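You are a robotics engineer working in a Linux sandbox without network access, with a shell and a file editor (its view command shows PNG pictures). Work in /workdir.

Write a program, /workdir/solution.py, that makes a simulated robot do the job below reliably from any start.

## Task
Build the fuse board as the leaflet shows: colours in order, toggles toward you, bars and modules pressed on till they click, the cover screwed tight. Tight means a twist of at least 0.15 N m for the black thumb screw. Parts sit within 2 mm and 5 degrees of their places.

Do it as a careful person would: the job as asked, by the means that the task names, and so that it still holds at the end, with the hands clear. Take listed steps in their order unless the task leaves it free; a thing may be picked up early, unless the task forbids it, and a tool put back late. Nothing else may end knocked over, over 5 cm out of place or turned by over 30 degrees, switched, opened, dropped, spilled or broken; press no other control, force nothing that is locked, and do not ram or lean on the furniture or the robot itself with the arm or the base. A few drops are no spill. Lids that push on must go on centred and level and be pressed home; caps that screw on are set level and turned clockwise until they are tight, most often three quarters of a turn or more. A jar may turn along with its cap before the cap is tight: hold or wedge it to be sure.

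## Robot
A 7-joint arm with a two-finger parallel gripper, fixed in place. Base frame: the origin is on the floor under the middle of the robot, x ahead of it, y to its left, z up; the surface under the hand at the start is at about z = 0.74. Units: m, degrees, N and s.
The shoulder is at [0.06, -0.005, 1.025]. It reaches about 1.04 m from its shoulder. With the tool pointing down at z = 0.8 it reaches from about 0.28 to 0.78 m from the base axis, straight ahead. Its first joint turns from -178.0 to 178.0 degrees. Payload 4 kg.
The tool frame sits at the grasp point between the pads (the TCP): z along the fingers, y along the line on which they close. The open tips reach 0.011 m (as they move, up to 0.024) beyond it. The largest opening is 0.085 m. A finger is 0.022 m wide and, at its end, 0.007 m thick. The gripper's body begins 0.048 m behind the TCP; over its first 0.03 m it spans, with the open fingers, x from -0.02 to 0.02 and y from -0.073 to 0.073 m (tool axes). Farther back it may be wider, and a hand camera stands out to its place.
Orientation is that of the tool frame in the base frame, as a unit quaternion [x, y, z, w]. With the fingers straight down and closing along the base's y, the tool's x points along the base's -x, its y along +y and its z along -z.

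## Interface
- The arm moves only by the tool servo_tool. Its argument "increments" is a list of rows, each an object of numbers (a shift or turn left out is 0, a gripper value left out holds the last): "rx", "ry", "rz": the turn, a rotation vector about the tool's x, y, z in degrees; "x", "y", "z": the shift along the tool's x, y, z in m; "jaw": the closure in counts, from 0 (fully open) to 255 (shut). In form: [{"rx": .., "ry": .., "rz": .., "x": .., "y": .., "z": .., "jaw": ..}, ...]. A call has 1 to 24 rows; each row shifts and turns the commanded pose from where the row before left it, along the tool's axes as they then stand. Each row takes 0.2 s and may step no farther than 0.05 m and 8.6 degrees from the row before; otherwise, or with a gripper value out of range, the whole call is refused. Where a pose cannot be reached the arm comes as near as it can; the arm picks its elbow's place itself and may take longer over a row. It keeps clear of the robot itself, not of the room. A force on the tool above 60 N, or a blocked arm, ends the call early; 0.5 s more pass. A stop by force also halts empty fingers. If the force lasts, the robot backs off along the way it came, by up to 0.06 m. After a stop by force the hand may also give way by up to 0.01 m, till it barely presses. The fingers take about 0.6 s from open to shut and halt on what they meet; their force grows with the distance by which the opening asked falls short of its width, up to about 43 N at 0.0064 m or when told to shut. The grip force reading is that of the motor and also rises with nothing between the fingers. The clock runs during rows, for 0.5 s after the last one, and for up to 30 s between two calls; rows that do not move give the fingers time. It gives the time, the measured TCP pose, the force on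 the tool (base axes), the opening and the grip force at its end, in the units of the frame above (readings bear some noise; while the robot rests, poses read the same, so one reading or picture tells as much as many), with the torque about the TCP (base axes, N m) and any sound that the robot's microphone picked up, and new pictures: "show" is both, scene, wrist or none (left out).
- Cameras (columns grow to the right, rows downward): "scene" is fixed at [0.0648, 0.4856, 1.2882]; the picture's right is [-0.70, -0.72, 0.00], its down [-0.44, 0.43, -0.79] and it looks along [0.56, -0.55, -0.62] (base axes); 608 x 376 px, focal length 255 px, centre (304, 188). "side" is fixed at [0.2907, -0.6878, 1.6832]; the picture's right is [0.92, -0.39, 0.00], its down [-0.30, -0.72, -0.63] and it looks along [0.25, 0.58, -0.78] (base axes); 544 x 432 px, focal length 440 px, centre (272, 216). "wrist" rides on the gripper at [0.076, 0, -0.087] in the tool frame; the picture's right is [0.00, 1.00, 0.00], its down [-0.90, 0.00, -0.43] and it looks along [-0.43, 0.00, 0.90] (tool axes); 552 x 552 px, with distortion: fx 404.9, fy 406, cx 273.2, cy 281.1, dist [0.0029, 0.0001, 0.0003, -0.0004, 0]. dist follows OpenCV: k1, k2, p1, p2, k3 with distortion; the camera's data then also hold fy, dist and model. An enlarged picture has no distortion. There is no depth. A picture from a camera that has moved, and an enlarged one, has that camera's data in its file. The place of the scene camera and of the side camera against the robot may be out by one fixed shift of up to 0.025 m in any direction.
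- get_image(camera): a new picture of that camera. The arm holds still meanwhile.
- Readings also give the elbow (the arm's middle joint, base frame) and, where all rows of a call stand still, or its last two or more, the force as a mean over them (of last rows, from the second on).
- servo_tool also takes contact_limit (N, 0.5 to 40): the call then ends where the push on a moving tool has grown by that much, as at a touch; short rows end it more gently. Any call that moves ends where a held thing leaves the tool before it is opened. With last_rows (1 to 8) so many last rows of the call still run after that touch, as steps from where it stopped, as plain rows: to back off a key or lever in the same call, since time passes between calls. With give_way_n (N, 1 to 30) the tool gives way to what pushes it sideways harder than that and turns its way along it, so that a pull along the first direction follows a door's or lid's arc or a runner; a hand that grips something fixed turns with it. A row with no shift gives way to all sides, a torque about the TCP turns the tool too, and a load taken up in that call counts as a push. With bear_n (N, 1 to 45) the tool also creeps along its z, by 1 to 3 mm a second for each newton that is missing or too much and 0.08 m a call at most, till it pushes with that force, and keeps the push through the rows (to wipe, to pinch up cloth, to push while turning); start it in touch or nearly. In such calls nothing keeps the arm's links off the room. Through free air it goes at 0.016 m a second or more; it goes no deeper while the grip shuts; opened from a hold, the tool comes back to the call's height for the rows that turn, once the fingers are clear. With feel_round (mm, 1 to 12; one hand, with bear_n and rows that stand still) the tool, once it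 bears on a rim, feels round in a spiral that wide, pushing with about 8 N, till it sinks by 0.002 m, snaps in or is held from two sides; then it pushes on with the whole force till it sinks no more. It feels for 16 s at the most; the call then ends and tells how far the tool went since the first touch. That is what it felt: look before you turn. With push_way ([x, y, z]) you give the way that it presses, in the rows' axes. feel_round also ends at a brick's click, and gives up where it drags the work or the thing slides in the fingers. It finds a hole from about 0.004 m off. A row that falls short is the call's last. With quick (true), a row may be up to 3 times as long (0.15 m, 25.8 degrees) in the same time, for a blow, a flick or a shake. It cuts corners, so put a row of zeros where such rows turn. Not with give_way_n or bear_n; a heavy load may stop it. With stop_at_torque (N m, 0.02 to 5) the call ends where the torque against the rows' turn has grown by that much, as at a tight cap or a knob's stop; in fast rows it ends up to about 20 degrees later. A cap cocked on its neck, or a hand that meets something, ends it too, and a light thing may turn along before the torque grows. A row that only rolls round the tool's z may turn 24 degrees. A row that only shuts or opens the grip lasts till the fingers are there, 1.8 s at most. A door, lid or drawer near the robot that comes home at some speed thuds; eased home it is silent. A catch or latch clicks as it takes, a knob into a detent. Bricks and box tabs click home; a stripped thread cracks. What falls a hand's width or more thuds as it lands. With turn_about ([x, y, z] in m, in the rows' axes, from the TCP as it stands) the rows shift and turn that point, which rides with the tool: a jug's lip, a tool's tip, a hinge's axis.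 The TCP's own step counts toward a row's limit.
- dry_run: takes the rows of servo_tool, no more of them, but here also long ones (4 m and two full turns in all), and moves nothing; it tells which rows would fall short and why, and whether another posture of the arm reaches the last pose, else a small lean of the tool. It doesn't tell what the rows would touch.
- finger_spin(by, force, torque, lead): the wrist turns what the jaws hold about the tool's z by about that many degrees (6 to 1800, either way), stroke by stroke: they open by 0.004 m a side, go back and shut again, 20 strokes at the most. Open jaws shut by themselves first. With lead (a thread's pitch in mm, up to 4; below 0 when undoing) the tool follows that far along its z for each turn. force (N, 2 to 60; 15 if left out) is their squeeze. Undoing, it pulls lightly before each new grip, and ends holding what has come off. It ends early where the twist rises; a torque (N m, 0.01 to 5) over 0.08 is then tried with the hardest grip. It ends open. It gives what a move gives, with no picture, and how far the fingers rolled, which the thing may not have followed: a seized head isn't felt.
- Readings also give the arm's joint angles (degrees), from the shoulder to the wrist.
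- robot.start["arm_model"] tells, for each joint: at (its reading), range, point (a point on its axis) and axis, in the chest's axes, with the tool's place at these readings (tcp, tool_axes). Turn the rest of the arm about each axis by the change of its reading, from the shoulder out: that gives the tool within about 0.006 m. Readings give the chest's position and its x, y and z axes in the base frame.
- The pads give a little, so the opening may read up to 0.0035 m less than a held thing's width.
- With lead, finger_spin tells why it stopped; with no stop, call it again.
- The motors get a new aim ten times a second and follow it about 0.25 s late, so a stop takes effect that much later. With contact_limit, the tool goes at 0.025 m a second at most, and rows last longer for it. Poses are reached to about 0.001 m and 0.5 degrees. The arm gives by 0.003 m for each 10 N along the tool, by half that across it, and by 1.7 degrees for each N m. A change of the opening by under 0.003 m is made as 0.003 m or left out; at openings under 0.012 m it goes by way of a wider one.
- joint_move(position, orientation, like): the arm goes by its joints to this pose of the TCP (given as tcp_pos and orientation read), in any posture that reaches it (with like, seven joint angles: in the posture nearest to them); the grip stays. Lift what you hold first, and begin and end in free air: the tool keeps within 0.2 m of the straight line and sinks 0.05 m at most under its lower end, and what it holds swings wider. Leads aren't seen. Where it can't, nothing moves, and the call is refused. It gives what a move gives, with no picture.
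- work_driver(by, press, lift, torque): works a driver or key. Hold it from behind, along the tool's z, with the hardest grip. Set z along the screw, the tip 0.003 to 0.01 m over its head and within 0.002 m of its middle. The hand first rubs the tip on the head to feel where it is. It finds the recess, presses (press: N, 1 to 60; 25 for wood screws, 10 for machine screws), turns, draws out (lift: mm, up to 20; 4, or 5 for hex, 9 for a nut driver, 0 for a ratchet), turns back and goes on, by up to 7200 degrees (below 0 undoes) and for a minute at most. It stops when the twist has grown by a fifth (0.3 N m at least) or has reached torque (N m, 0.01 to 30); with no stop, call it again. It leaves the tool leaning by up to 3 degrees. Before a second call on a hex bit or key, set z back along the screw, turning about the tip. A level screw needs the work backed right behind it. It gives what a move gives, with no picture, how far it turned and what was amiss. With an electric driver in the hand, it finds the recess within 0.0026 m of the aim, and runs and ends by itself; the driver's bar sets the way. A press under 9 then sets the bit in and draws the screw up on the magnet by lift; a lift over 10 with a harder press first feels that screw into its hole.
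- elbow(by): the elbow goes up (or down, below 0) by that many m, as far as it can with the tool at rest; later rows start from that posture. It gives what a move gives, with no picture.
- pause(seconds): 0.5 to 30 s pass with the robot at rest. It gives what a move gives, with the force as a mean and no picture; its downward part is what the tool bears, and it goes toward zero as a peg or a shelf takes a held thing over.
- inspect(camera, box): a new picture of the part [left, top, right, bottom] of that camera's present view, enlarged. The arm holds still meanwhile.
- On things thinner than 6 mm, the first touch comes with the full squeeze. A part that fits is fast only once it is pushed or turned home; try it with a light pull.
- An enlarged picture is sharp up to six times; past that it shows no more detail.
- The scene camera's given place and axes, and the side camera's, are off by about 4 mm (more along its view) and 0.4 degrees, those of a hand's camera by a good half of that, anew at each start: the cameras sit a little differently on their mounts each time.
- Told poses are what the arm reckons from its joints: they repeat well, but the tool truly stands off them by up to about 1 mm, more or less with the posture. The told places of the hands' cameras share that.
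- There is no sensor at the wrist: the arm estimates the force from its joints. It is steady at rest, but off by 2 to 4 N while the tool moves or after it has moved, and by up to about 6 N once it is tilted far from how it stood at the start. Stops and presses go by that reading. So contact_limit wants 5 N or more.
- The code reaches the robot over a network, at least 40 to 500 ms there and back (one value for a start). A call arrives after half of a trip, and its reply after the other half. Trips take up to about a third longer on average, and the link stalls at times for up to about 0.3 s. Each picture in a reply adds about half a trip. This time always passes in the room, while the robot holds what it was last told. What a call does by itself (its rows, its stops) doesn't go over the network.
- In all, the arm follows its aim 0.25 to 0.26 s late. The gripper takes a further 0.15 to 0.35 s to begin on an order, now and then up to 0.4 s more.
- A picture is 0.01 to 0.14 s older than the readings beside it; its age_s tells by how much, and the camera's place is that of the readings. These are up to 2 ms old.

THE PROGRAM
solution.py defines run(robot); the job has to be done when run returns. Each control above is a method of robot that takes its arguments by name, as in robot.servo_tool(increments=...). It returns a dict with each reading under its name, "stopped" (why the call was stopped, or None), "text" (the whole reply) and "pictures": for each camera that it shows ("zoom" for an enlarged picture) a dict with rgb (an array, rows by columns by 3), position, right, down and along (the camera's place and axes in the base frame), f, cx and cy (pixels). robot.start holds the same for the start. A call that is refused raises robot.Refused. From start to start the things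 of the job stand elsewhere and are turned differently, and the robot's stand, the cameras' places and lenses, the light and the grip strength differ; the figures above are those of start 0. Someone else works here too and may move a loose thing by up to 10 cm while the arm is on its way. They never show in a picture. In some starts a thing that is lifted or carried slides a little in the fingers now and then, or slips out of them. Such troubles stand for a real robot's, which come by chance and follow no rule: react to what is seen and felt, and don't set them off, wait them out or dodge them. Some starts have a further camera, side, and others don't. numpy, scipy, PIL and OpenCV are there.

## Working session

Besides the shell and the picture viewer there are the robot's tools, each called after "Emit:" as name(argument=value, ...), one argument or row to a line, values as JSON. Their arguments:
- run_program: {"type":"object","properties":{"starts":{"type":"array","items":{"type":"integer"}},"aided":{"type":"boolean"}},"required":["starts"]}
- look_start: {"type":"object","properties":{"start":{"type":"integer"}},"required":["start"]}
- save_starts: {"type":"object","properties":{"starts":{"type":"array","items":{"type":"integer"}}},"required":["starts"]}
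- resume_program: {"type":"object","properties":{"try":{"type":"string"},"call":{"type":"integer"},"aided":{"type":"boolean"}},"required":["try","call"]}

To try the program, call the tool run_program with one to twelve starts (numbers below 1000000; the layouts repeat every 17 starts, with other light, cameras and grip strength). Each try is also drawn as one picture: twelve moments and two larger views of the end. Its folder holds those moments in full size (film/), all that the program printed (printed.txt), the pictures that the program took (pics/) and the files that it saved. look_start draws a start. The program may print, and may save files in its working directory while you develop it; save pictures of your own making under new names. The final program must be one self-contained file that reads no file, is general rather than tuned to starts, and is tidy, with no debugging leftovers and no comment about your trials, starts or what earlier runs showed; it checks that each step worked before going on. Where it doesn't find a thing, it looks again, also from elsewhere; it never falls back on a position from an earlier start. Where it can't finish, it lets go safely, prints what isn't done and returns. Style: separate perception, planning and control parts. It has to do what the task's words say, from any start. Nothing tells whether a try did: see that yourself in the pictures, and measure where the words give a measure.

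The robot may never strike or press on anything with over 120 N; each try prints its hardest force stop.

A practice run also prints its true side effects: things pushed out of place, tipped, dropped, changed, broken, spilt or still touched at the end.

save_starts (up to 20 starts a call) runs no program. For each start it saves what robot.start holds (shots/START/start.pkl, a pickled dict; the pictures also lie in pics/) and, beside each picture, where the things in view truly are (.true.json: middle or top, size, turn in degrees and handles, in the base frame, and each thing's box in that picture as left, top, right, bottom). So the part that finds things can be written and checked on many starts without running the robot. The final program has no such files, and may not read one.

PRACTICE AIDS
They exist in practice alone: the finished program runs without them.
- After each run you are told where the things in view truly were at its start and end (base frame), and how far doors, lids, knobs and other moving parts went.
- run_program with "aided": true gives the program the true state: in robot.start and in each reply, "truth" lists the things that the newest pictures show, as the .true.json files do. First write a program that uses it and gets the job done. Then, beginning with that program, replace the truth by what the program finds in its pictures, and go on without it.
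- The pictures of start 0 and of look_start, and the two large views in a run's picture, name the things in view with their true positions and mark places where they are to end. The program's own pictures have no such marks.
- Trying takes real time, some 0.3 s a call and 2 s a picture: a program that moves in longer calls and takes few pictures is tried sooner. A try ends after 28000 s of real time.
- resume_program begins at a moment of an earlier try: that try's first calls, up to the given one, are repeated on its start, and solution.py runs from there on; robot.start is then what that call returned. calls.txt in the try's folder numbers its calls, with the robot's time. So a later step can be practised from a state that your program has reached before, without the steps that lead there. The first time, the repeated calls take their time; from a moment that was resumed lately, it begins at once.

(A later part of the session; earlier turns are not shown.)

```bash
cd /workdir && cat mk.sh && wc -l src/*.py && diff -rq src /tmp/src_023
```

```text
#!/bin/bash
# dev build: mk.sh [extra files]; final build: mk.sh final
cd /workdir
if [ "$1" = final ]; then cat src/*.py > solution.py; else cat src/*.py dev/hooks.py "$@" > solution.py; fi
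python -m pyflakes solution.py 2>/dev/null | grep -v -e redefinition -e "imported but unused" | head; python -m py_compile solution.py
   300 src/a_geometry.py
   269 src/b_parts.py
   123 src/c_arm.py
   458 src/d_vision.py
   328 src/e_scene.py
   445 src/f_plan.py
   184 src/g_control.py
   567 src/h_job.py
  2674 total
```

```bash
cd /workdir && cat src/h_job.py
```

```text
# ======================================================================================
# Control: going, looking and handling
# ======================================================================================

STAND_OFF = 0.035


class Worker:
    """Looks for things, takes them up and sets them down."""

    def __init__(self, robot):
        self.hand, self.arm, self.scene = Hand(robot), Arm(robot.start), Scene()
        self.camera, self.router = Camera(self.hand), Router(self.arm, self.scene)
        self.planner = Planner(self.router)
        self.sweeps = 0

    # ---- going

    def travel(self, goal, opening=None, tolerance=0.0):
        """Goes by a clear way; if the arm falls short, it takes up a fresh posture and tries once more."""
        hand = self.hand
        heavy = bool(hand.hold) and hand.hold.thing.kind is CASE
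        if hand.wound_up and not heavy:
            self.stretch(goal)
        for last in (heavy, True):
            corners = self.router.route(hand.aim, goal, max(hand.opening, opening or 0), hand.hold, low=heavy)
            if corners and (hand.follow(corners, opening, 0.5 if heavy else 1.0) or gap(hand.tool, goal)[0] < tolerance):
                return
            if last or (corners and hand.stopped):
                raise Setback((hand.stopped or "the arm fell short") if corners else "there is no clear way")
            self.stretch(goal)

    def stretch(self, toward):
        """Rises well clear of everything, and brings the arm into its easiest posture there.

        A wound-up wrist may have to get there by way of a pose in which it is nearly straight."""
        self.withdraw()
        bearing, *_, roll = polar(toward)
        rest, straight = unpolar([(bearing, radius, 1.06, 0, slant, np.clip(roll, -1.6, 1.6)) for radius, slant in ((0.42, 0), (0.6, -0.8))])
        self.hand.follow([self.router.via(self.hand.aim, 1.0, 0.55)])
        for tool in (rest, straight, rest):
            if self.hand.jump(tool, self.arm.postures(tool)[0][0]) and tool is rest:
                return
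        self.hand.follow([rest])

    def withdraw(self):
        """Rises until the hand, and what it holds, is above all things on the table; the case stays low."""
        hand = self.hand
        rise = CRUISE_Z - laden_boxes(FULL_OPENING, hand.hold).at(hand.aim).lowest()
        if rise > 0 and not (hand.hold and hand.hold.thing.kind is CASE):
            first = raised(hand.aim, min(rise, 0.02))
            hand.follow([first, self.router.via(first, hand.aim[2, 3] + rise + MM, 1)])
        hand.anchor()

    def overhead(self, bearing, radius, height, slant):
        """The tool pose that has the camera at this place, looking down and outward by the slant."""
        camera = pose(turn(Z, bearing) @ (radius, 0, height) + ARM_AXIS, turn(Z, bearing) @ turn(Y, -slant) @ np.c_[-Y, -X, -Z])
        return camera @ inverse(self.camera.mount)

    # ---- looking

    def sweep_table(self):
        """Pictures of the whole table, taken from other places each time."""
        hand = self.hand
        side = 1 if hand.tool[1, 3] > 0 else -1
        aside, inward = ((0, 0), (11, 0.05), (-11, 0.1))[self.sweeps % 3]
        self.sweeps += 1
        stations = ([(side * bearing + aside, 0.44 - inward / 2, 1.17, 3) for bearing in (45, 22, 0, -22, -45)]
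                    + [(side * bearing + aside, 0.69 - inward, 1.15, 150 * inward) for bearing in (-42, -21, 0, 21, 42)]
                    + [(aside, 0.56, 1.17, 26)])
        first = self.overhead(*stations[0])
        hand.jump(first, self.arm.postures(first)[0][0])
        pictures = []
        for station in stations:
            hand.follow([self.overhead(*station)], FULL_OPENING)
            pictures.append(self.camera.snap())
        return pictures

    def survey(self):
        """Gets to know the camera and the table, and takes stock of what is on it."""
        camera, scene = self.camera, self.scene
        pictures = self.sweep_table()
        camera.gains = colour_gains(pictures)
        self.calibrate()
        pictures = [Picture(p.rgb, p.frame @ camera.correction, p.focal, p.centre, p.tool, p.opening, camera.gains) for p in pictures]
        grid, bare = mat_map(pictures[:-1])
        scene.table = Table(grid[bare][:, :2])
        scene.take_stock(pictures)
        for last in (False, False, True):
            for thing in scene.loose():
                if thing.doubt >= GRAVE_DOUBT and not scene.is_nested(thing):
                    pictures += self.verify(thing)
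            if last or not scene.missing(scene.things):
                break
            pictures += self.sweep_table() if self.sweeps < 2 else []
            scene.review(pictures, SEARCH_AREA)

    def verify(self, thing):
        """Takes a closer look at a doubtful find; returns the pictures if they disprove it."""
        pictures = []
        try:
            self.examine(thing, 2, pictures)
        except Setback:
            self.get_clear()
        return pictures if thing.frame is None else []

    def calibrate(self):
        """Finds the camera's true place from the finger pads."""
        for bearing in (0, 25, -25):
            self.hand.follow(list(unpolar([math.radians(bearing), 0.36, 0.95, 0, 0, 0])), 0.045)
            self.hand.set_opening(0.045)
            correction = camera_correction(self.camera.snap(carry(self.hand.tool, (0, 0, 0.005)), 0.04))
            if correction is not None:
                self.camera.correction = correction
                return

    def look_at(self, thing, count, before=()):
        """Close pictures of a thing from sides that differ, also from those of earlier pictures."""
        pictures = []
        for tool in self.router.viewpoints(thing, self.camera.mount, self.hand.hold, self.hand.aim, count, [p.eye for p in before]):
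            self.travel(tool, FULL_OPENING, tolerance=0.03)
            pictures.append(self.camera.snap(thing.middle, thing.shape.radius + 0.018))
        return pictures

    def look_for(self, thing):
        """Looks round where a thing was last seen, and then over the whole table."""
        if thing.last_seen is not None:
            spot, pictures = Thing(SPOT, pose((*thing.last_seen[:2], TABLE_Z))), []
            thing.last_seen = None
            for reach in (0.14, 0.24):
                pictures += self.look_at(spot, 3, pictures)
                self.scene.review(pictures, around(spot.middle, reach))
                if any(t.kind is thing.kind and t.seat is None for t in self.scene.others()):
                    return
        self.stretch(self.hand.aim)
        self.scene.review(self.sweep_table(), SEARCH_AREA)

    def examine(self, thing, count=2, pictures=None):
        """Finds a thing's pose from close pictures, with more of them if in doubt; returns the pictures."""
        pictures = [] if pictures is None else pictures
        for more in (count, 2):
            pictures += self.look_at(thing, more, pictures)
            fit = self.scene.refine(thing, pictures)
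            if fit is not None:
                as_thought = thing.kind.gap(fit.frame, thing.frame)[1] < 15
                thing.frame, thing.doubt = fit.frame, 0.9 * MM
                if plausible(fit, 0.55 if as_thought else 0.7):
                    break
        if fit is None:
            thing.lose()
            raise Setback("it is not where it was")
        self.scene.touch_up(pictures, thing)
        return pictures

    def check_hold(self, radius=0.0):
        """Finds how the held thing sits in the fingers now; returns the picture."""
        hold = self.hand.hold
        thing, before = hold.thing, hold.frame
        picture = self.camera.snap(thing.middle, max(thing.shape.radius + 0.012, radius))
        fit = self.scene.in_hand(hold, picture)
        if fit is None:
            raise Setback("it does not sit in the fingers as it should")
        thing.frame = fit.as_seen_in(picture)
        hold.frame = inverse(picture.tool) @ thing.frame
        distance, angle = gap(inverse(before), inverse(hold.frame))
        if distance > 3.5 * MM or angle > 6:
            raise Surprise("it slid in the fingers")
        return picture

    # ---- handling

    def last_look(self, thing):
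        """From just above a thing: its pose as seen from there, or None if it does not seem to be there."""
        picture = self.camera.snap(thing.middle, thing.shape.radius + 0.012)
        fit = Fit(thing.kind, thing.frame, self.scene.views([picture], thing), UNMOVED, pose(thing.middle), (2.5, 1.5, 0.8, 0.5))
        return None if fit.sight > 0.15 and (fit.support < 0.38 or fit.agreement < 0.3) else fit.as_seen_in(picture)

    def pick(self, thing, grip):
        """Takes a thing by a grip, and lifts it a little."""
        hand, frame, width = self.hand, grip.frames[0], grip.widths[0]
        opening = self.planner.widest(thing.frame @ frame, width, thing)
        self.travel(backed(thing.frame @ frame, STAND_OFF), opening)
        seen = self.last_look(thing)
        if seen is None:
            before = thing.frame
            self.withdraw()
            self.examine(thing)
            if gap(before, thing.frame, thing.shape.middle)[0] > 2 * MM or thing.kind.gap(before, thing.frame)[1] > 4:
                raise Setback("it has been moved")
            seen = before
            self.travel(backed(seen @ frame, STAND_OFF), opening)
        tool = seen @ frame
        there = self.scoop(tool) if opening - width < 3 * MM else self.reach(tool)
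        if there:
            hand.set_opening(max(width - 8 * MM, 0))
        if not there or not -4 * MM < hand.opening - width < 2.5 * MM:
            self.back_off(opening)
            raise Setback("the fingers did not get hold of it")
        between_pads = twist(inverse(hand.tool) @ tool) * (1, 0, 1, 0, 1, 0)
        hand.hold = Hold(thing, untwist(between_pads) @ inverse(frame), width)
        if thing.kind is CASE:
            hand.line(raised(hand.aim, 0.012), 0.006)
        elif not hand.line(raised(hand.aim, 0.03), 0.005, contact_limit=20):
            self.let_go()
            raise Setback("it is caught on something")

    def reach(self, tool):
        """Brings the open fingers down round a thing; False if something kept them from it."""
        hand = self.hand
        hand.line(backed(tool, 0.026), 0.005, contact_limit=12)
        return hand.steer(tool, tool[:3, 2], 2) or gap(hand.tool, tool)[0] < 2 * MM or hand.steer(tool, tool[:3, 2], 1, 10)

    def scoop(self, tool):
        """Gets the fingers round a thing that barely fits: one finger goes down beside it and pushes it along."""
        hand = self.hand
        pivot = pose((0, FULL_OPENING / 2, tip_reach(FULL_OPENING)))

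        def canted(aside, angle):
            return tool @ pose((0, aside, 0)) @ pivot @ turned(X, angle) @ inverse(pivot)

        beside = canted(3 * MM, 10)
        hand.line(backed(beside, 0.025), 0.005)
        if not hand.steer(beside, beside[:3, 2], 2) and gap(hand.tool, beside)[0] > 2.5 * MM:
            return False
        offset = hand.aim @ inverse(beside)
        steps = [(1, 10), (-1, 10), (-2.5, 10), (-3, 8), (-3.5, 6), (-4, 4), (-4.5, 2), (-5, 0)]
        hand.servo([offset @ canted(aside * MM, angle) for aside, angle in steps], contact_limit=10)
        return gap(hand.tool, tool)[1] < 3.5

    def put_down(self, frame, check=True):
        """Lowers the held thing to a pose until it touches, and lets go."""
        hand, hold = self.hand, self.hand.hold
        height = 0.012 if hold.thing.kind is CASE else 0.03
        self.travel(raised(frame @ inverse(hold.frame), height))
        if check:
            self.check_hold()
        tool = frame @ inverse(hold.frame)
        if hand.line(raised(tool, 4 * MM), 0.004, contact_limit=10):
            hand.lower(0.011, 6, 0.8 * MM)
        if check and hand.tool[2, 3] - tool[2, 3] > 6 * MM:
            self.scene.strays.append(Thing(hold.thing.kind, frame))
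            raise Setback("something is in the way")
        self.let_go()

    def let_go(self):
        hand, hold = self.hand, self.hand.hold
        hand.hold = None
        self.back_off(self.planner.widest(hand.tool, hold.width, hold.thing))

    def back_off(self, opening):
        self.hand.set_opening(opening)
        self.hand.line(backed(self.hand.aim, STAND_OFF), 0.01)
        self.hand.anchor()
        self.withdraw()

    def get_clear(self):
        """After a setback: sets down what is held, and brings the hand into free air."""
        hand = self.hand
        for _ in range(3):
            with contextlib.suppress(Setback):
                self.withdraw()
                if hand.hold:
                    self.put_down(self.planner.any_rest(hand.hold), check=False)
                return
        with contextlib.suppress(Setback):
            if hand.hold:
                hand.lower(hand.hold.thing.boxes.lowest() - TABLE_Z + 5 * MM, 6)
                self.let_go()


# ======================================================================================
# The job
# ======================================================================================

MOST_ATTEMPTS = 12
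TIGHT_TORQUE = 0.33
LOW_HOVER = 0.016
# Where to aim, in mm from the seat, after each miss.
NUDGES = ((0, 0), (-1, 0), (0, -1.3), (0, 1.3), (1.3, 0), (0, 0), (-1, -1.5), (-1, 1.5), (-2, 0), (2, 0))


class Builder(Worker):
    """Builds the board, step by step."""

    def __init__(self, robot):
        super().__init__(robot)
        self.seats = leaflet_seats(self.scene.case)
        self.shunned, self.failures = [], collections.Counter()
        self.in_work = self.from_rest = None
        self.clicks_before = 0

    @property
    def clicked(self):
        """Whether a click has been heard in the present step."""
        return self.hand.clicks > self.clicks_before

    def steps(self):
        """The leaflet's steps in their order. Each is called until it tells that it is done."""
        fits = [(f"fit the {seat.kind.name}", functools.partial(self.fill, seat)) for seat in self.seats]
        turning = [("stand the case facing the robot", self.square_case)]
        first_module = next(k for k, seat in enumerate(self.seats) if seat.kind in MODULES)
        return turning + fits[:first_module] + turning + fits[first_module:] + [
            ("tighten the thumb screw", functools.partial(self.tighten, seat)) for seat in self.seats if seat.kind is SCREW]

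    def build(self):
        """Returns the names of the steps that are not done."""
        steps = [("look the table over", lambda: self.survey() or True)] + self.steps()
        for k, (name, step) in enumerate(steps):
            if not self.persist(name, step):
                return [name for name, _ in steps[k:]]
        return []

    def persist(self, name, step):
        self.shunned, self.in_work, self.clicks_before = [], None, self.hand.clicks
        for _ in range(MOST_ATTEMPTS):
            try:
                if step():
                    return True
            except Setback as setback:
                print(f"Could not {name} yet: {setback}.")
                self.failures[self.in_work] += 1
                if not isinstance(setback, Surprise) or self.in_work is self.scene.case:
                    self.get_clear()
        self.get_clear()
        return False

    # ---- the case

    def find_case(self):
        case = self.scene.case
        if case.frame is None:
            self.look_for(case)
            if case.frame is None:
                raise Setback("the case is not to be seen")
            self.examine(case, 3)
        return case

    def square_case(self):
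        """Carries the case by its rail to where it faces the robot, unless it stands well already."""
        case = self.find_case()
        if self.in_work is None and any(thing.seat for thing in self.scene.parts) and self.planner.case_place() is None:
            return True
        self.examine(case, 3)
        place = self.planner.case_place()
        if place is None or self.failures[case] > 3:
            return True
        self.in_work = case
        grip = self.planner.choose_grip(case, self.planner.hand_costs(place, grips_of(CASE), self.router.obstacles(case)))
        if grip is None:
            return True
        self.pick(case, grip)
        self.put_down(place)
        return False

    # ---- from the table to the hand

    def spare(self, seat):
        """The loose thing for a seat that lies in the case already, or else promises the least trouble."""
        things = [t for t in self.scene.things if t.kind is seat.kind and t.seat is None]
        astray = [t for t in things if t.frame is None and t.last_seen is not None]
        if astray or all(t.frame is None for t in things):
            self.look_for((astray + things)[0])
        known = [t for t in things if t.frame is not None]
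        if not known:
            raise Setback("it is not to be seen")
        return min(known, key=lambda t: (not self.scene.in_case(t), self.failures[t] // 2, t is not self.in_work,
                                         t.frame[2, 2] < 0.95, t.middle[0]))

    def take(self, thing, seat):
        """Picks up a part for a seat, or else moves what keeps the hand from it; True if it holds the part."""
        self.from_rest, from_hand = self.planner.outlook(thing, seat)
        grip = self.planner.choose_grip(thing, from_hand, self.shunned)
        if grip is None:
            self.set_aside(self.planner.blocker(thing, seat) or thing)
            return False
        self.shunned.append(thing.frame @ grip.frames[0])
        self.pick(thing, grip)
        self.check_hold()
        return True

    def set_aside(self, thing):
        self.examine(thing)
        grip = self.planner.choose_grip(thing, self.planner.rest_costs(thing, grips_of(thing.kind)).min(0), self.shunned)
        if grip is None:
            raise Setback(f"the hand cannot get at the {thing.kind.name}")
        self.shunned.append(thing.frame @ grip.frames[0])
        self.pick(thing, grip)
        self.put_down(self.planner.any_rest(self.hand.hold), check=False)

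    # ---- from the hand to the seat

    def fill(self, seat):
        """Brings a part one move nearer to its seat; True once it is home."""
        self.find_case()
        if self.hand.hold is None:
            thing = self.in_work = self.spare(seat)
            if self.settle(thing, seat, self.examine(thing, 3 if thing.kind in (ENTRY, SCREW) else 2)):
                return True
            if self.push_on_top(thing, seat) or not self.take(thing, seat):
                return False
        thing = self.hand.hold.thing
        target, place = self.planner.destination(self.hand.hold, seat, self.from_rest)
        if target is None:
            self.put_down(place)
            return False
        self.insert(target, place)
        self.let_go()
        thing.frame = target.base.frame @ place
        return target is seat and self.settle(thing, seat, [self.camera.snap(thing.middle, max(thing.shape.radius + 0.02, 0.06))])

    def insert(self, seat, place):
        """Slides the held thing into a seat and presses it till it clicks, with a few tries."""
        hand, base = self.hand, seat.base
        for _ in range(3):
            base.doubt = math.hypot(base.doubt, 0.6 * MM)
            home = self.approach(seat, place)
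            if home is not None and self.slide_in(seat, home) and self.press(seat, place):
                return
            self.failures[seat] += 1
            hand.bear(2, 3)
            hand.line(raised(hand.aim, base.frame[2, 3] + place[2, 3] + seat.depth + 0.012 - hand.hold.thing.frame[2, 3]), 0.005)
            hand.anchor()
        self.get_clear()
        self.examine(base, 3)
        raise Setback("it does not go in")

    def approach(self, seat, place):
        """Brings the held thing to the seat's gate; returns the tool pose for home, or None if it is held up.

        A part of the row passes its neighbour's top with room to spare, and then keeps close to its side."""
        hand = self.hand
        along, across = seat.base.frame[:3, :2].T * MM
        nudge = np.array(NUDGES[self.failures[seat] % len(NUDGES)]) @ (along, across) - 0.5 * along * seat.in_row
        self.travel(raised(seat.base.frame @ place @ inverse(hand.hold.frame), seat.depth + 0.012))
        deep = seat.depth > seat.gate + LOW_HOVER
        home = self.line_up(seat, place, 1.2 * MM if deep else 0.5 * MM)
        if deep:
            hand.line(pose(seat.depth * Z + (2.5 * along + nudge) * seat.in_row) @ home, 0.004, contact_limit=10)
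            hand.line(raised(hand.aim, -0.01), 0.004, contact_limit=10)
            if not hand.line(raised(home, seat.gate + LOW_HOVER), 0.004, contact_limit=10):
                if hand.tool[2, 3] - home[2, 3] > seat.depth - 0.01:
                    return None
                hand.line(raised(hand.aim, home[2, 3] + seat.gate + LOW_HOVER - hand.aim[2, 3]), 0.004, contact_limit=12)
            home = self.line_up(seat, place, 0.5 * MM)
        home = pose(nudge) @ home
        hand.steer(raised(home, seat.gate + MM), Z, 4, point=hand.hold.frame[:3, 3])
        return home

    def line_up(self, seat, place, error):
        """Looks at the held thing and its seat in one picture; returns the tool pose for home."""
        base, picture = seat.base, self.check_hold(0.06)
        for doubt, support in ((base.doubt, 0.3), (GRAVE_DOUBT, 0.45)):
            fit = self.scene.locate(base, [picture], base.frame @ place, doubt)
            if fit.support > support:
                base.doubt = doubt
                base.adjust(fit.as_seen_in(picture), base.frame @ place, error)
                break
        else:
            if fit.sight > 0.02 and self.failures[base, seat] < 2:
                self.failures[base, seat] += 1
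                self.withdraw()
                base.lose()
                raise Surprise(f"the {base.kind.name} is not where it was")
        return base.frame @ place @ inverse(self.hand.hold.frame)

    def slide_in(self, seat, home):
        """Lowers the held thing as far as it goes freely, feeling for the way if need be; True if that is far enough."""
        hand = self.hand
        for limit in (7, 11, 15) if seat.force else (7, 10):
            hand.lower(hand.tool[2, 3] - home[2, 3] + 5 * MM, limit, 0.003)
            if hand.tool[2, 3] - home[2, 3] < seat.catch:
                return True
        if self.failures[seat] and not seat.in_row:
            hand.bear(9, feel_round=3)
            hand.lower(hand.tool[2, 3] - home[2, 3] + 5 * MM, 7, 0.003)
        return hand.tool[2, 3] - home[2, 3] < seat.catch

    def press(self, seat, place):
        """Presses the held thing home; False if it is a part of the row that has not found its place.

        A click draws the part to its very place, which tells where its base is."""
        hand, base = self.hand, seat.base
        if seat.in_row:
            for force in (seat.force, seat.force + 12):
                if not self.clicked:
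                    hand.bear(force)
            if not self.clicked:
                return False
        elif seat.force and not self.clicked:
            hand.nudge_down(seat.force)
        hand.bear(2, 5)
        offset = (hand.hold.thing.frame - base.frame @ place)[:3, 3]
        if seat.force and self.clicked and abs(offset[2]) < 2.5 * MM:
            base.adjust(pose(offset) @ base.frame, base.frame @ place, 0.5 * MM)
        return True

    def push_on_top(self, thing, seat):
        """Presses on a part that stands in its holes but has not clicked, with shut fingers; False if that cannot help."""
        distance, angle = thing.kind.gap(thing.frame, seat.frame)
        if seat.in_row or not seat.force or self.clicked or distance > 7 * MM or angle > 8 or self.failures[thing, seat] > 2:
            return False
        tool = self.planner.fingertips_on(thing)
        if tool is None:
            return False
        self.failures[thing, seat] += 1
        self.travel(raised(tool, 0.015), 0.0)
        self.hand.lower(0.025, 7, 0.003)
        self.hand.bear(seat.force + 12)
        self.hand.bear(2, 3)
        self.back_off(0.0)
        return True

    def settle(self, thing, seat, pictures):
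        """Counts a part as fitted if these pictures show it in its seat, and it has clicked where it should."""
        if not self.scene.in_case(thing) or (seat.force and not self.clicked):
            return False
        part = Fit(thing.kind, thing.frame, self.scene.views(pictures, thing), FREE / 8)
        seen = inverse(self.scene.locate(seat.base, pictures, seat.frame, seat.base.doubt).frame) @ part.frame
        home = thing.kind.gap(seen, seat.place)[0] < 8 * MM if seat.force else seat.holds(seen)
        if home and plausible(part, 0.4):
            thing.settle(seat, seen if thing.kind is SCREW else thing.kind.nearest(seat.place, seen))
        return thing.seat is seat

    # ---- the screws

    def tighten(self, seat):
        """Turns a screw that stands in its hole, stroke by stroke, until it is down and holds against the torque."""
        hand = self.hand
        screw = next((thing for thing in self.scene.parts if thing.seat is seat), None)
        if screw is None:
            self.fill(seat)
            return False
        height = float(np.clip(screw.frame[2, 3] - seat.frame[2, 3], 0, seat.catch))
        wide, tight, stiff, span = opened(KNOB_WIDTH, 3.5 * MM), False, False, None
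        while not tight and height > -3 * THREAD_PITCH:
            stroke = self.planner.stroke(screw, seat.frame, max(height, 0))
            if stroke is None:
                raise Setback("the fingers have no room to turn it")
            tool, first, last = stroke
            start = tool @ turned(Z, first)
            if span is None or not span[0] <= first <= span[1]:
                self.withdraw()
                self.travel(raised(start, 0.02), wide)
            else:
                hand.roll(math.degrees(polar(start)[5] - polar(hand.aim)[5]))
            hand.line(start, 0.004)
            span = first, last
            if stiff or height < -THREAD_PITCH:
                tight, stiff = hand.twist_tight(min(last - first, 70), TIGHT_TORQUE), False
            else:
                hand.set_opening(KNOB_WIDTH - 3 * MM)
                stiff = not hand.roll(last - first, stop_at_torque=0.4)
                hand.set_opening(wide)
            height -= THREAD_PITCH * max(polar(hand.tool)[5] - polar(start)[5], 0.3) / (2 * math.pi)
        self.back_off(wide)
        screw.frame = raised(seat.frame, 0 if tight else seat.catch / 2)
        self.examine(screw)
        if not tight or screw.frame[2, 3] - seat.frame[2, 3] > 2 * MM:
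            raise Setback("it is not down tight")
        return True


def run(robot):
    undone = Builder(robot).build()
    print("Not done: " + "; ".join(undone) + "." if undone else "The fuse board is built.")
```

```bash
cd /workdir && cat src/e_scene.py
```

```text
# ======================================================================================
# Perception: the scene, and how things are found in it
# ======================================================================================

SEARCH_AREA = ((0.15, 0.98), (-0.75, 0.65))
CONVINCING = 0.62
GRAVE_DOUBT = 3 * MM
WIDE_REACHES = (16, 10, 6, 4, 2.5, 1.5, 0.8, 0.5)
WHOLE_AREA = Table([(x, y) for x in SEARCH_AREA[0] for y in SEARCH_AREA[1]])


def area_grid(step, area=SEARCH_AREA, heights=(TABLE_Z,)):
    return np.stack(np.meshgrid(np.arange(*area[0], step), np.arange(*area[1], step), heights, indexing="ij"), -1)


def mat_map(pictures):
    """Points on the table top, and at which of them the pictures show bare mat."""
    grid = area_grid(0.01)[:, :, 0]
    votes = np.zeros(grid.shape[:2])
    for picture in pictures:
        cells, inside = picture.cells(picture.project(grid)[0])
        inside &= picture.finger_depth.flat[cells] == np.inf
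        votes += inside * np.where(picture.shades.flat[cells] == list(SHADES).index("mat"), 1, -1)
    return grid, ndimage.binary_opening(votes > 0, iterations=2)


def colour_gains(pictures):
    """The gains that undo the camera's exposure and colour cast, going by the mat."""
    mat = np.concatenate([p.small[p.shades == list(SHADES).index("mat")] for p in pictures])
    return MAT_RGB / np.median(mat, 0) if len(mat) > 1000 else np.ones(3)


def pad_kind(opening):
    """The two finger pads as the camera sees them, in the tool frame."""
    tip, face = tip_reach(opening) / MM + 0.4, opening / 2 / MM
    outline = [(s * x - 0.3, tip - z) for s in SIDES for x, z in ((11, 37.5), (11, 3.35), (7.65, 0))]
    solids = [prism(outline, 1, (s * (face + 0.1), s * (face + 6.75)), "steel") for s in SIDES]
    for s in SIDES:
        solids.append(block((10.65, 10.75), (s * (face + 1.65), s * (face + 6.75)), (tip - 37.5, tip - 3.35), "steel"))
        solids[-1].paint = True
    return Kind("pads", Shape(solids, MM))


def camera_correction(picture):
    """Where the camera truly sits against where it is told to, from a picture of the fingers; or None."""
    kind = pad_kind(picture.opening)
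    bare = Picture(picture.rgb, picture.frame, picture.focal, picture.centre, picture.tool, None)
    views = [View(bare, [], WHOLE_AREA)]
    slack = np.repeat((3 * MM, 0.004), 3)
    fits = [Fit(kind, picture.frame @ shift_mm(*offset) @ inverse(picture.frame) @ picture.tool, views, slack,
                picture.frame, (4, 3, 2, 1.2, 0.7, 0.4, 0.4), size_error=0)
            for offset in [(0, 0, 0), *(3 * np.r_[np.eye(3), -np.eye(3)])]]
    best = max(fits, key=lambda fit: fit.support)
    if best.support < 0.45:
        return None
    return inverse(picture.frame) @ picture.tool @ inverse(best.frame) @ picture.frame


def orientations():
    """Turns to try: lying on each face at every heading, and a spread of all others."""
    faces = [np.eye(3), turn(X, 90), turn(X, -90), turn(Y, 90), turn(Y, -90), turn(X, 180)]
    flat = [turn(Z, yaw) @ face for face in faces for yaw in range(0, 360, 12)]
    k = np.arange(700) + 0.5
    inner, outer, a, b = np.sqrt(k / 700), np.sqrt(1 - k / 700), 2 * math.pi * k / math.sqrt(2), 2 * math.pi * k / 1.5337512
    spread = Rotation.from_quat(np.c_[inner * np.sin(a), inner * np.cos(a), outer * np.sin(b), outer * np.cos(b)])
    return np.concatenate([flat, spread.as_matrix()])


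ORIENTATIONS = orientations()


def marks(kind):
    """What gives a part away: a colour, the size of its patch, and where that lies on the part."""
    if kind in MODULES:
        return [("white", 0.02, kind.shape.middle), (kind.colour, 0.006, (0, -0.01, 0.073))]
    if kind in BARS:
        return [(kind.colour, 0.012, (0, 0, 0.008))]
    return {BLANK: [("grey", 0.016, kind.shape.middle)], COMB: [("red", 0.012, (0, 0, 0.008))],
            ENTRY: [("black", 0.008, kind.shape.middle)], SCREW: [("black", 0.008, (0, 0, 0.011))]}[kind]


def blobs(views, table, colour, radius, area, count):
    """The places where the views agree on most of a colour that nothing known accounts for."""
    grid = area_grid(0.005, area, TABLE_Z + np.array((8, 16, 24, 34, 46, 60, 76, 90)) * MM).astype(np.float32)
    total, sight = np.zeros((2, *grid.shape[:-1]), np.float32)
    for view in views:
        size = view.picture.size
        news = np.maximum(AGREES[COLOURS.index(colour), view.shades] - view.explained, 0).reshape(size, size)
        reach = 0.35 * radius * view.picture.focal / (view.picture.eye[2] - TABLE_Z)
        news = np.sqrt(cv2.GaussianBlur(news, (0, 0), reach)).ravel()
        cells, seen, _ = view.in_sight(grid)
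        total += np.log(news[cells] + 0.1) * seen
        sight += seen
    merit = np.exp((total - 1.2) / (sight + 0.6)) * table.holds(grid[..., :2])
    places = []
    while len(places) < count and merit.max() > 0.3:
        places.append(grid.reshape(-1, 3)[merit.argmax()].astype(float))
        merit[((grid - places[-1]) ** 2).sum(-1) < (2.2 * radius + 0.005) ** 2] = 0
    return places


def poses_about(kind, place, anchor):
    frames = np.tile(np.eye(4), (len(ORIENTATIONS), 1, 1))
    frames[:, :3, :3], frames[:, :3, 3] = ORIENTATIONS, place - ORIENTATIONS @ anchor
    return frames


def standing_poses(kind, area, step, yaws, height=TABLE_Z):
    places = area_grid(step, area, (height,)).reshape(-1, 3)
    frames = np.tile(np.eye(4), (len(yaws), len(places), 1, 1))
    for frame, yaw in zip(frames, yaws):
        frame[:, :3, :3], frame[:, :3, 3] = turn(Z, yaw), places - turn(Z, yaw) @ (kind.shape.middle * (1, 1, 0))
    return frames.reshape(-1, 4, 4)


def levelled(frame):
    """The pose of a large thing that stands flat on the mat at about this place."""
    return pose((*frame[:2, 3], TABLE_Z), turn(Z, heading(frame[:3, 0])))


def around(point, reach):
    return [(value - reach, value + reach) for value in point[:2]]


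def best_of(fits):
    return max(fits, key=lambda fit: fit.score, default=None)


def look_alikes(kind):
    """Turns after which a part looks nearly, but not quite, the same."""
    if kind is SCREW:
        return [shift_mm(z=22.5) @ turned(X, 180)]
    turns = {ENTRY: [turn(Y, angle) for angle in (90, 180, 270)], BLANK: [turn(X, 180)]}.get(kind, [])
    turns = [turn(Z, 180)] if kind in MODULES else turns
    return [pose(kind.shape.middle - rotation @ kind.shape.middle, rotation) for rotation in turns]


def plausible(fit, support=0.33):
    return fit is not None and fit.sight > 0.25 and fit.agreement > 0.4 and fit.support > support and fit.marked > 0.3


class Scene:
    """The table and the things on it, as far as they are known."""

    def __init__(self):
        self.table = WHOLE_AREA
        self.case, self.cover, self.comb = Thing(CASE), Thing(COVER), Thing(COMB)
        self.module_tray, self.cover_tray, self.leaflet = Thing(MODULE_TRAY), Thing(COVER_TRAY), Thing(LEAFLET)
        self.large = [self.case, self.module_tray, self.cover_tray, self.cover, self.leaflet]
        self.parts = [self.comb] + [Thing(kind) for kind in MODULES + BARS + [BLANK] * 2 + [ENTRY] * 4 + [SCREW] * 2]
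        self.things = self.large + self.parts
        self.strays = []

    def others(self, *left_out):
        return [t for t in self.things if t.frame is not None and t not in left_out]

    def loose(self, *left_out):
        return [t for t in self.parts if t.frame is not None and t.seat is None and t not in left_out]

    def in_case(self, thing):
        return self.case.frame is not None and (abs(carry(inverse(self.case.frame), thing.middle)[:2]) < (0.14, 0.09)).all()

    def missing(self, things):
        return [t for t in things if t.frame is None and t.seat is None]

    def obstacles(self, *left_out):
        """The boxes of all known things but these, and what is seated in them."""
        return sum((t.boxes for t in self.others(*left_out) + self.strays if not (t.seat and t.seat.base in left_out)),
                   Boxes.none())

    def hidden(self, eye, points, *left_out):
        rays = points - eye
        return self.obstacles(*left_out).crossed(eye, rays, np.ones(len(rays))).any(1)

    def views(self, pictures, *left_out):
        return [View(picture, self.others(*left_out), self.table) for picture in pictures]

    def take_stock(self, pictures, area=SEARCH_AREA):
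        """Looks for every thing that has no known place: the large ones, those in nests, then the rest."""
        for thing in self.missing(self.large):
            self._accept(thing, self._find_in_nest(thing, pictures) or self._find_large(thing, pictures, area), 0.25)
        for thing in self.missing(self.parts):
            self._accept(thing, self._find_in_nest(thing, pictures))
        for support, count in ((0.42, 2), (0.33, 4)):
            for thing in self.missing(self.parts):
                if thing.kind not in (SCREW, ENTRY):
                    self._accept(thing, self._find_part(thing, pictures, area, count), support)
            self._find_black_parts(pictures, area, support)

    def review(self, pictures, area):
        """Takes stock afresh of what is missing, and of what the pictures do not show where it was."""
        doubted = {}
        for thing in self.others():
            if thing.seat is None and sum(picture.shows(thing.middle) for picture in pictures) > 1:
                large = thing in self.large
                fit = Fit(thing.kind, thing.frame, self.views(pictures, thing), (STANDING if large else FREE) / 5)
                if fit.sight > 0.8 and not plausible(fit, 0.25 if large else 0.4):
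                    doubted[thing], thing.frame = thing.frame, None
        self.take_stock(pictures, area)
        for thing in self.missing(doubted):
            thing.frame = doubted[thing]

    @staticmethod
    def _accept(thing, fit, support=0.33):
        if plausible(fit, support):
            thing.frame, thing.doubt = fit.frame, 2 * MM if fit.support > 0.55 else GRAVE_DOUBT

    def can_rest(self, thing, frame):
        """Whether a thing could lie there: not in the air, in the table or within something else."""
        corners = carry(frame, thing.shape.hull)
        lowest, middle = corners[:, 2].min() - TABLE_Z, carry(frame, thing.shape.middle)
        inner = carry(frame, thing.shape.filling)
        buried = sum(other.shape.holds(carry(inverse(other.frame), inner)).mean() for other in self.others(thing)
                     if np.linalg.norm(other.middle - middle) < other.shape.radius + thing.shape.radius)
        touching = thing.shape.boxes.clearance(frame, self.obstacles(thing))[0] < 6 * MM
        return lowest > -6 * MM and buried < 0.15 and (lowest < 0.03 or touching) and self.table.holds(middle[:2])

    def likeliest(self, thing, fits):
        return next((fit for fit in sorted(fits, key=lambda fit: -fit.score) if self.can_rest(thing, fit.frame)), None)

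    def refine(self, thing, pictures):
        """Fits a thing afresh in close pictures of where it was last seen; None if it is not there."""
        kind, views = thing.kind, self.views(pictures, thing)
        if thing in self.large:
            fits = [Fit(kind, thing.frame, views), Fit(kind, thing.frame, views, reaches=WIDE_REACHES)]
            fit = self.likeliest(thing, [fit for fit in fits if plausible(fit, 0.4)])
            if fit is None or kind is COVER or angle_between(fit.frame[:3, 2], Z) > 1.5:
                return fit
            return Fit(kind, levelled(fit.frame), views, STANDING)
        fit = Fit(kind, thing.frame, views)
        if not plausible(fit, CONVINCING):
            frames = np.concatenate([poses_about(kind, thing.middle, kind.shape.middle), [thing.frame]])
            fit = self.likeliest(thing, [fit] + search(kind, frames, views, 0.004 + 0.08 * kind.shape.radius, 14))
        if fit is not None:
            fit = self.likeliest(thing, [fit] + [Fit(kind, fit.frame @ twin, views) for twin in look_alikes(kind)])
        return fit if plausible(fit, 0.42) else None

    def in_hand(self, hold, picture):
        """Fits a held thing, which may have turned between the pads or slid, mostly up or down; None if it does not show."""
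        kind, views = hold.thing.kind, self.views([picture], hold.thing)
        down = -picture.tool[2, :3]
        pads = picture.tool @ pose(hold.pivot, turn(Y, math.degrees(math.atan2(down[0], down[2]))))
        fit = Fit(kind, picture.tool @ hold.frame, views, IN_HAND, pads)
        if not plausible(fit, 0.56):
            moves = np.array(list(itertools.product(range(-12, 13, 2), range(-12, 21, 2), range(-40, 41, 5))))
            frames = pads @ np.array([shift_mm(x, 0, z) @ turned(Y, angle) for x, z, angle in moves])
            frames, odds = frames @ inverse(pads) @ picture.tool @ hold.frame, abs(moves) @ (0.03, 0.005, 0.004)
            likeliest = distinct(kind, frames, likeness(kind, frames, views, 96, 1.5 * MM) - odds, 8, 2 * MM)
            others = [(Fit(kind, frames[k], views, IN_HAND, pads), 0.12 + odds[k]) for k in likeliest]
            fit = max([(fit, 0)] + others, key=lambda pair: pair[0].score - pair[1])[0]
        return fit if fit.support > 0.3 and fit.agreement > 0.3 else None

    def locate(self, base, pictures, about, doubt):
        """Fits a thing together with what is seated in it, close to where it is thought to be."""
        parts = [t for t in self.things if t.seat and t.seat.base is base and t.kind is not SCREW]
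        doubt = max(doubt / MM, 0.8)
        return Fit(assembly(base, *parts), base.frame, self.views(pictures, base, *parts), UNMOVED * doubt, about,
                   (2 * doubt, 1.5 * doubt, 0.8, 0.5))

    def touch_up(self, pictures, *left_out):
        """Improves the poses of the other parts that these pictures happen to show well."""
        for thing in self.loose(*left_out):
            if sum(picture.shows(thing.middle) for picture in pictures) > 1:
                fit = Fit(thing.kind, thing.frame, self.views(pictures, thing), FREE / 5)
                if plausible(fit, CONVINCING) and fit.sight > 0.8:
                    thing.frame = fit.frame

    def nests(self, kind):
        """The poses in which the trays hold things of a kind."""
        if kind in MODULES or kind is BLANK:
            tray, spots = self.module_tray, [shift_mm(x, y, 9) @ turned(Z, yaw) for x, y, _ in MODULE_NESTS for yaw in (0, 180)]
        else:
            tray, spots = self.cover_tray, {ENTRY: [shift_mm(x, 0, 9) for x in ENTRY_NESTS],
                                            COVER: [shift_mm(0, 133, 9)]}.get(kind, [])
        return [] if tray.frame is None else [tray.frame @ spot for spot in spots]

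    def is_nested(self, thing):
        return any(gap(thing.frame, nest)[0] < 4 * MM for nest in self.nests(thing.kind))

    def _find_in_nest(self, thing, pictures):
        kind, frames = thing.kind, np.array(self.nests(thing.kind))
        if not len(frames):
            return None
        views = self.views(pictures, thing)
        best = np.argsort(-likeness(kind, frames, views, Aspects.COUNT, 2 * MM))[:2]
        fit = self.likeliest(thing, [Fit(kind, frame, views, NESTED) for frame in frames[best]])
        return fit if plausible(fit, 0.42) and fit.marked > 0.45 and fit.news > 0.15 else None

    def _find_large(self, thing, pictures, area):
        kind, views = thing.kind, self.views(pictures, thing)
        yaws = (-100, -90, -80) if kind is LEAFLET else range(0, 360, 15)
        frames = standing_poses(kind, area, 0.04, yaws)
        if kind is not LEAFLET:
            frames = frames[self.table.holds(frames[:, :2, 3], 0.05)]
        fits = search(kind, frames, views, 0.02, 8, standing=True, keep=3)
        if kind is LEAFLET:
            likeliest = distinct(kind, frames, likeness(kind, frames, views, 96, 0.012), 14, 0.03)
            fits += [Fit(kind, frame, views, STANDING, reaches=WIDE_REACHES) for frame in frames[likeliest]]
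        half_turn = pose(kind.shape.middle) @ turned(Z, 180) @ pose(-kind.shape.middle)
        if kind is not LEAFLET:
            fits.append(Fit(kind, best_of(fits).frame @ half_turn, views, STANDING))
        return Fit(kind, best_of(fits).frame, views, FREE if kind is COVER else STANDING)

    def _find_part(self, thing, pictures, area, count):
        kind, views = thing.kind, self.views(pictures, thing)
        fits = []
        for colour, radius, anchor in marks(kind):
            for place in blobs(views, self.table, colour, radius, area, count):
                fits += search(kind, poses_about(kind, place, anchor), views, radius * 0.6, 14, keep=3)
        return self.likeliest(thing, [fit for fit in fits if plausible(fit)])

    def _find_black_parts(self, pictures, area, support):
        """Screws and entries look much alike: each dark spot goes to the kind that fits it better."""
        missing = [t for t in self.missing(self.parts) if t.kind in (SCREW, ENTRY)]
        if not missing:
            return
        views, fits = self.views(pictures), []
        for place in blobs(views, self.table, "black", 0.008, area, len(missing) + 2):
            for kind in (SCREW, ENTRY):
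                fits += search(kind, poses_about(kind, place, marks(kind)[0][2]), views, 0.005, 14, keep=2)
        for fit in sorted(fits, key=lambda fit: -fit.score):
            thing = next((t for t in missing if t.kind is fit.kind and t.frame is None), None)
            middle = carry(fit.frame, fit.kind.shape.middle)
            if thing is not None and self.can_rest(thing, fit.frame) and all(
                    np.linalg.norm(t.middle - middle) > 0.016 for t in missing if t.frame is not None):
                self._accept(thing, fit, support)
```

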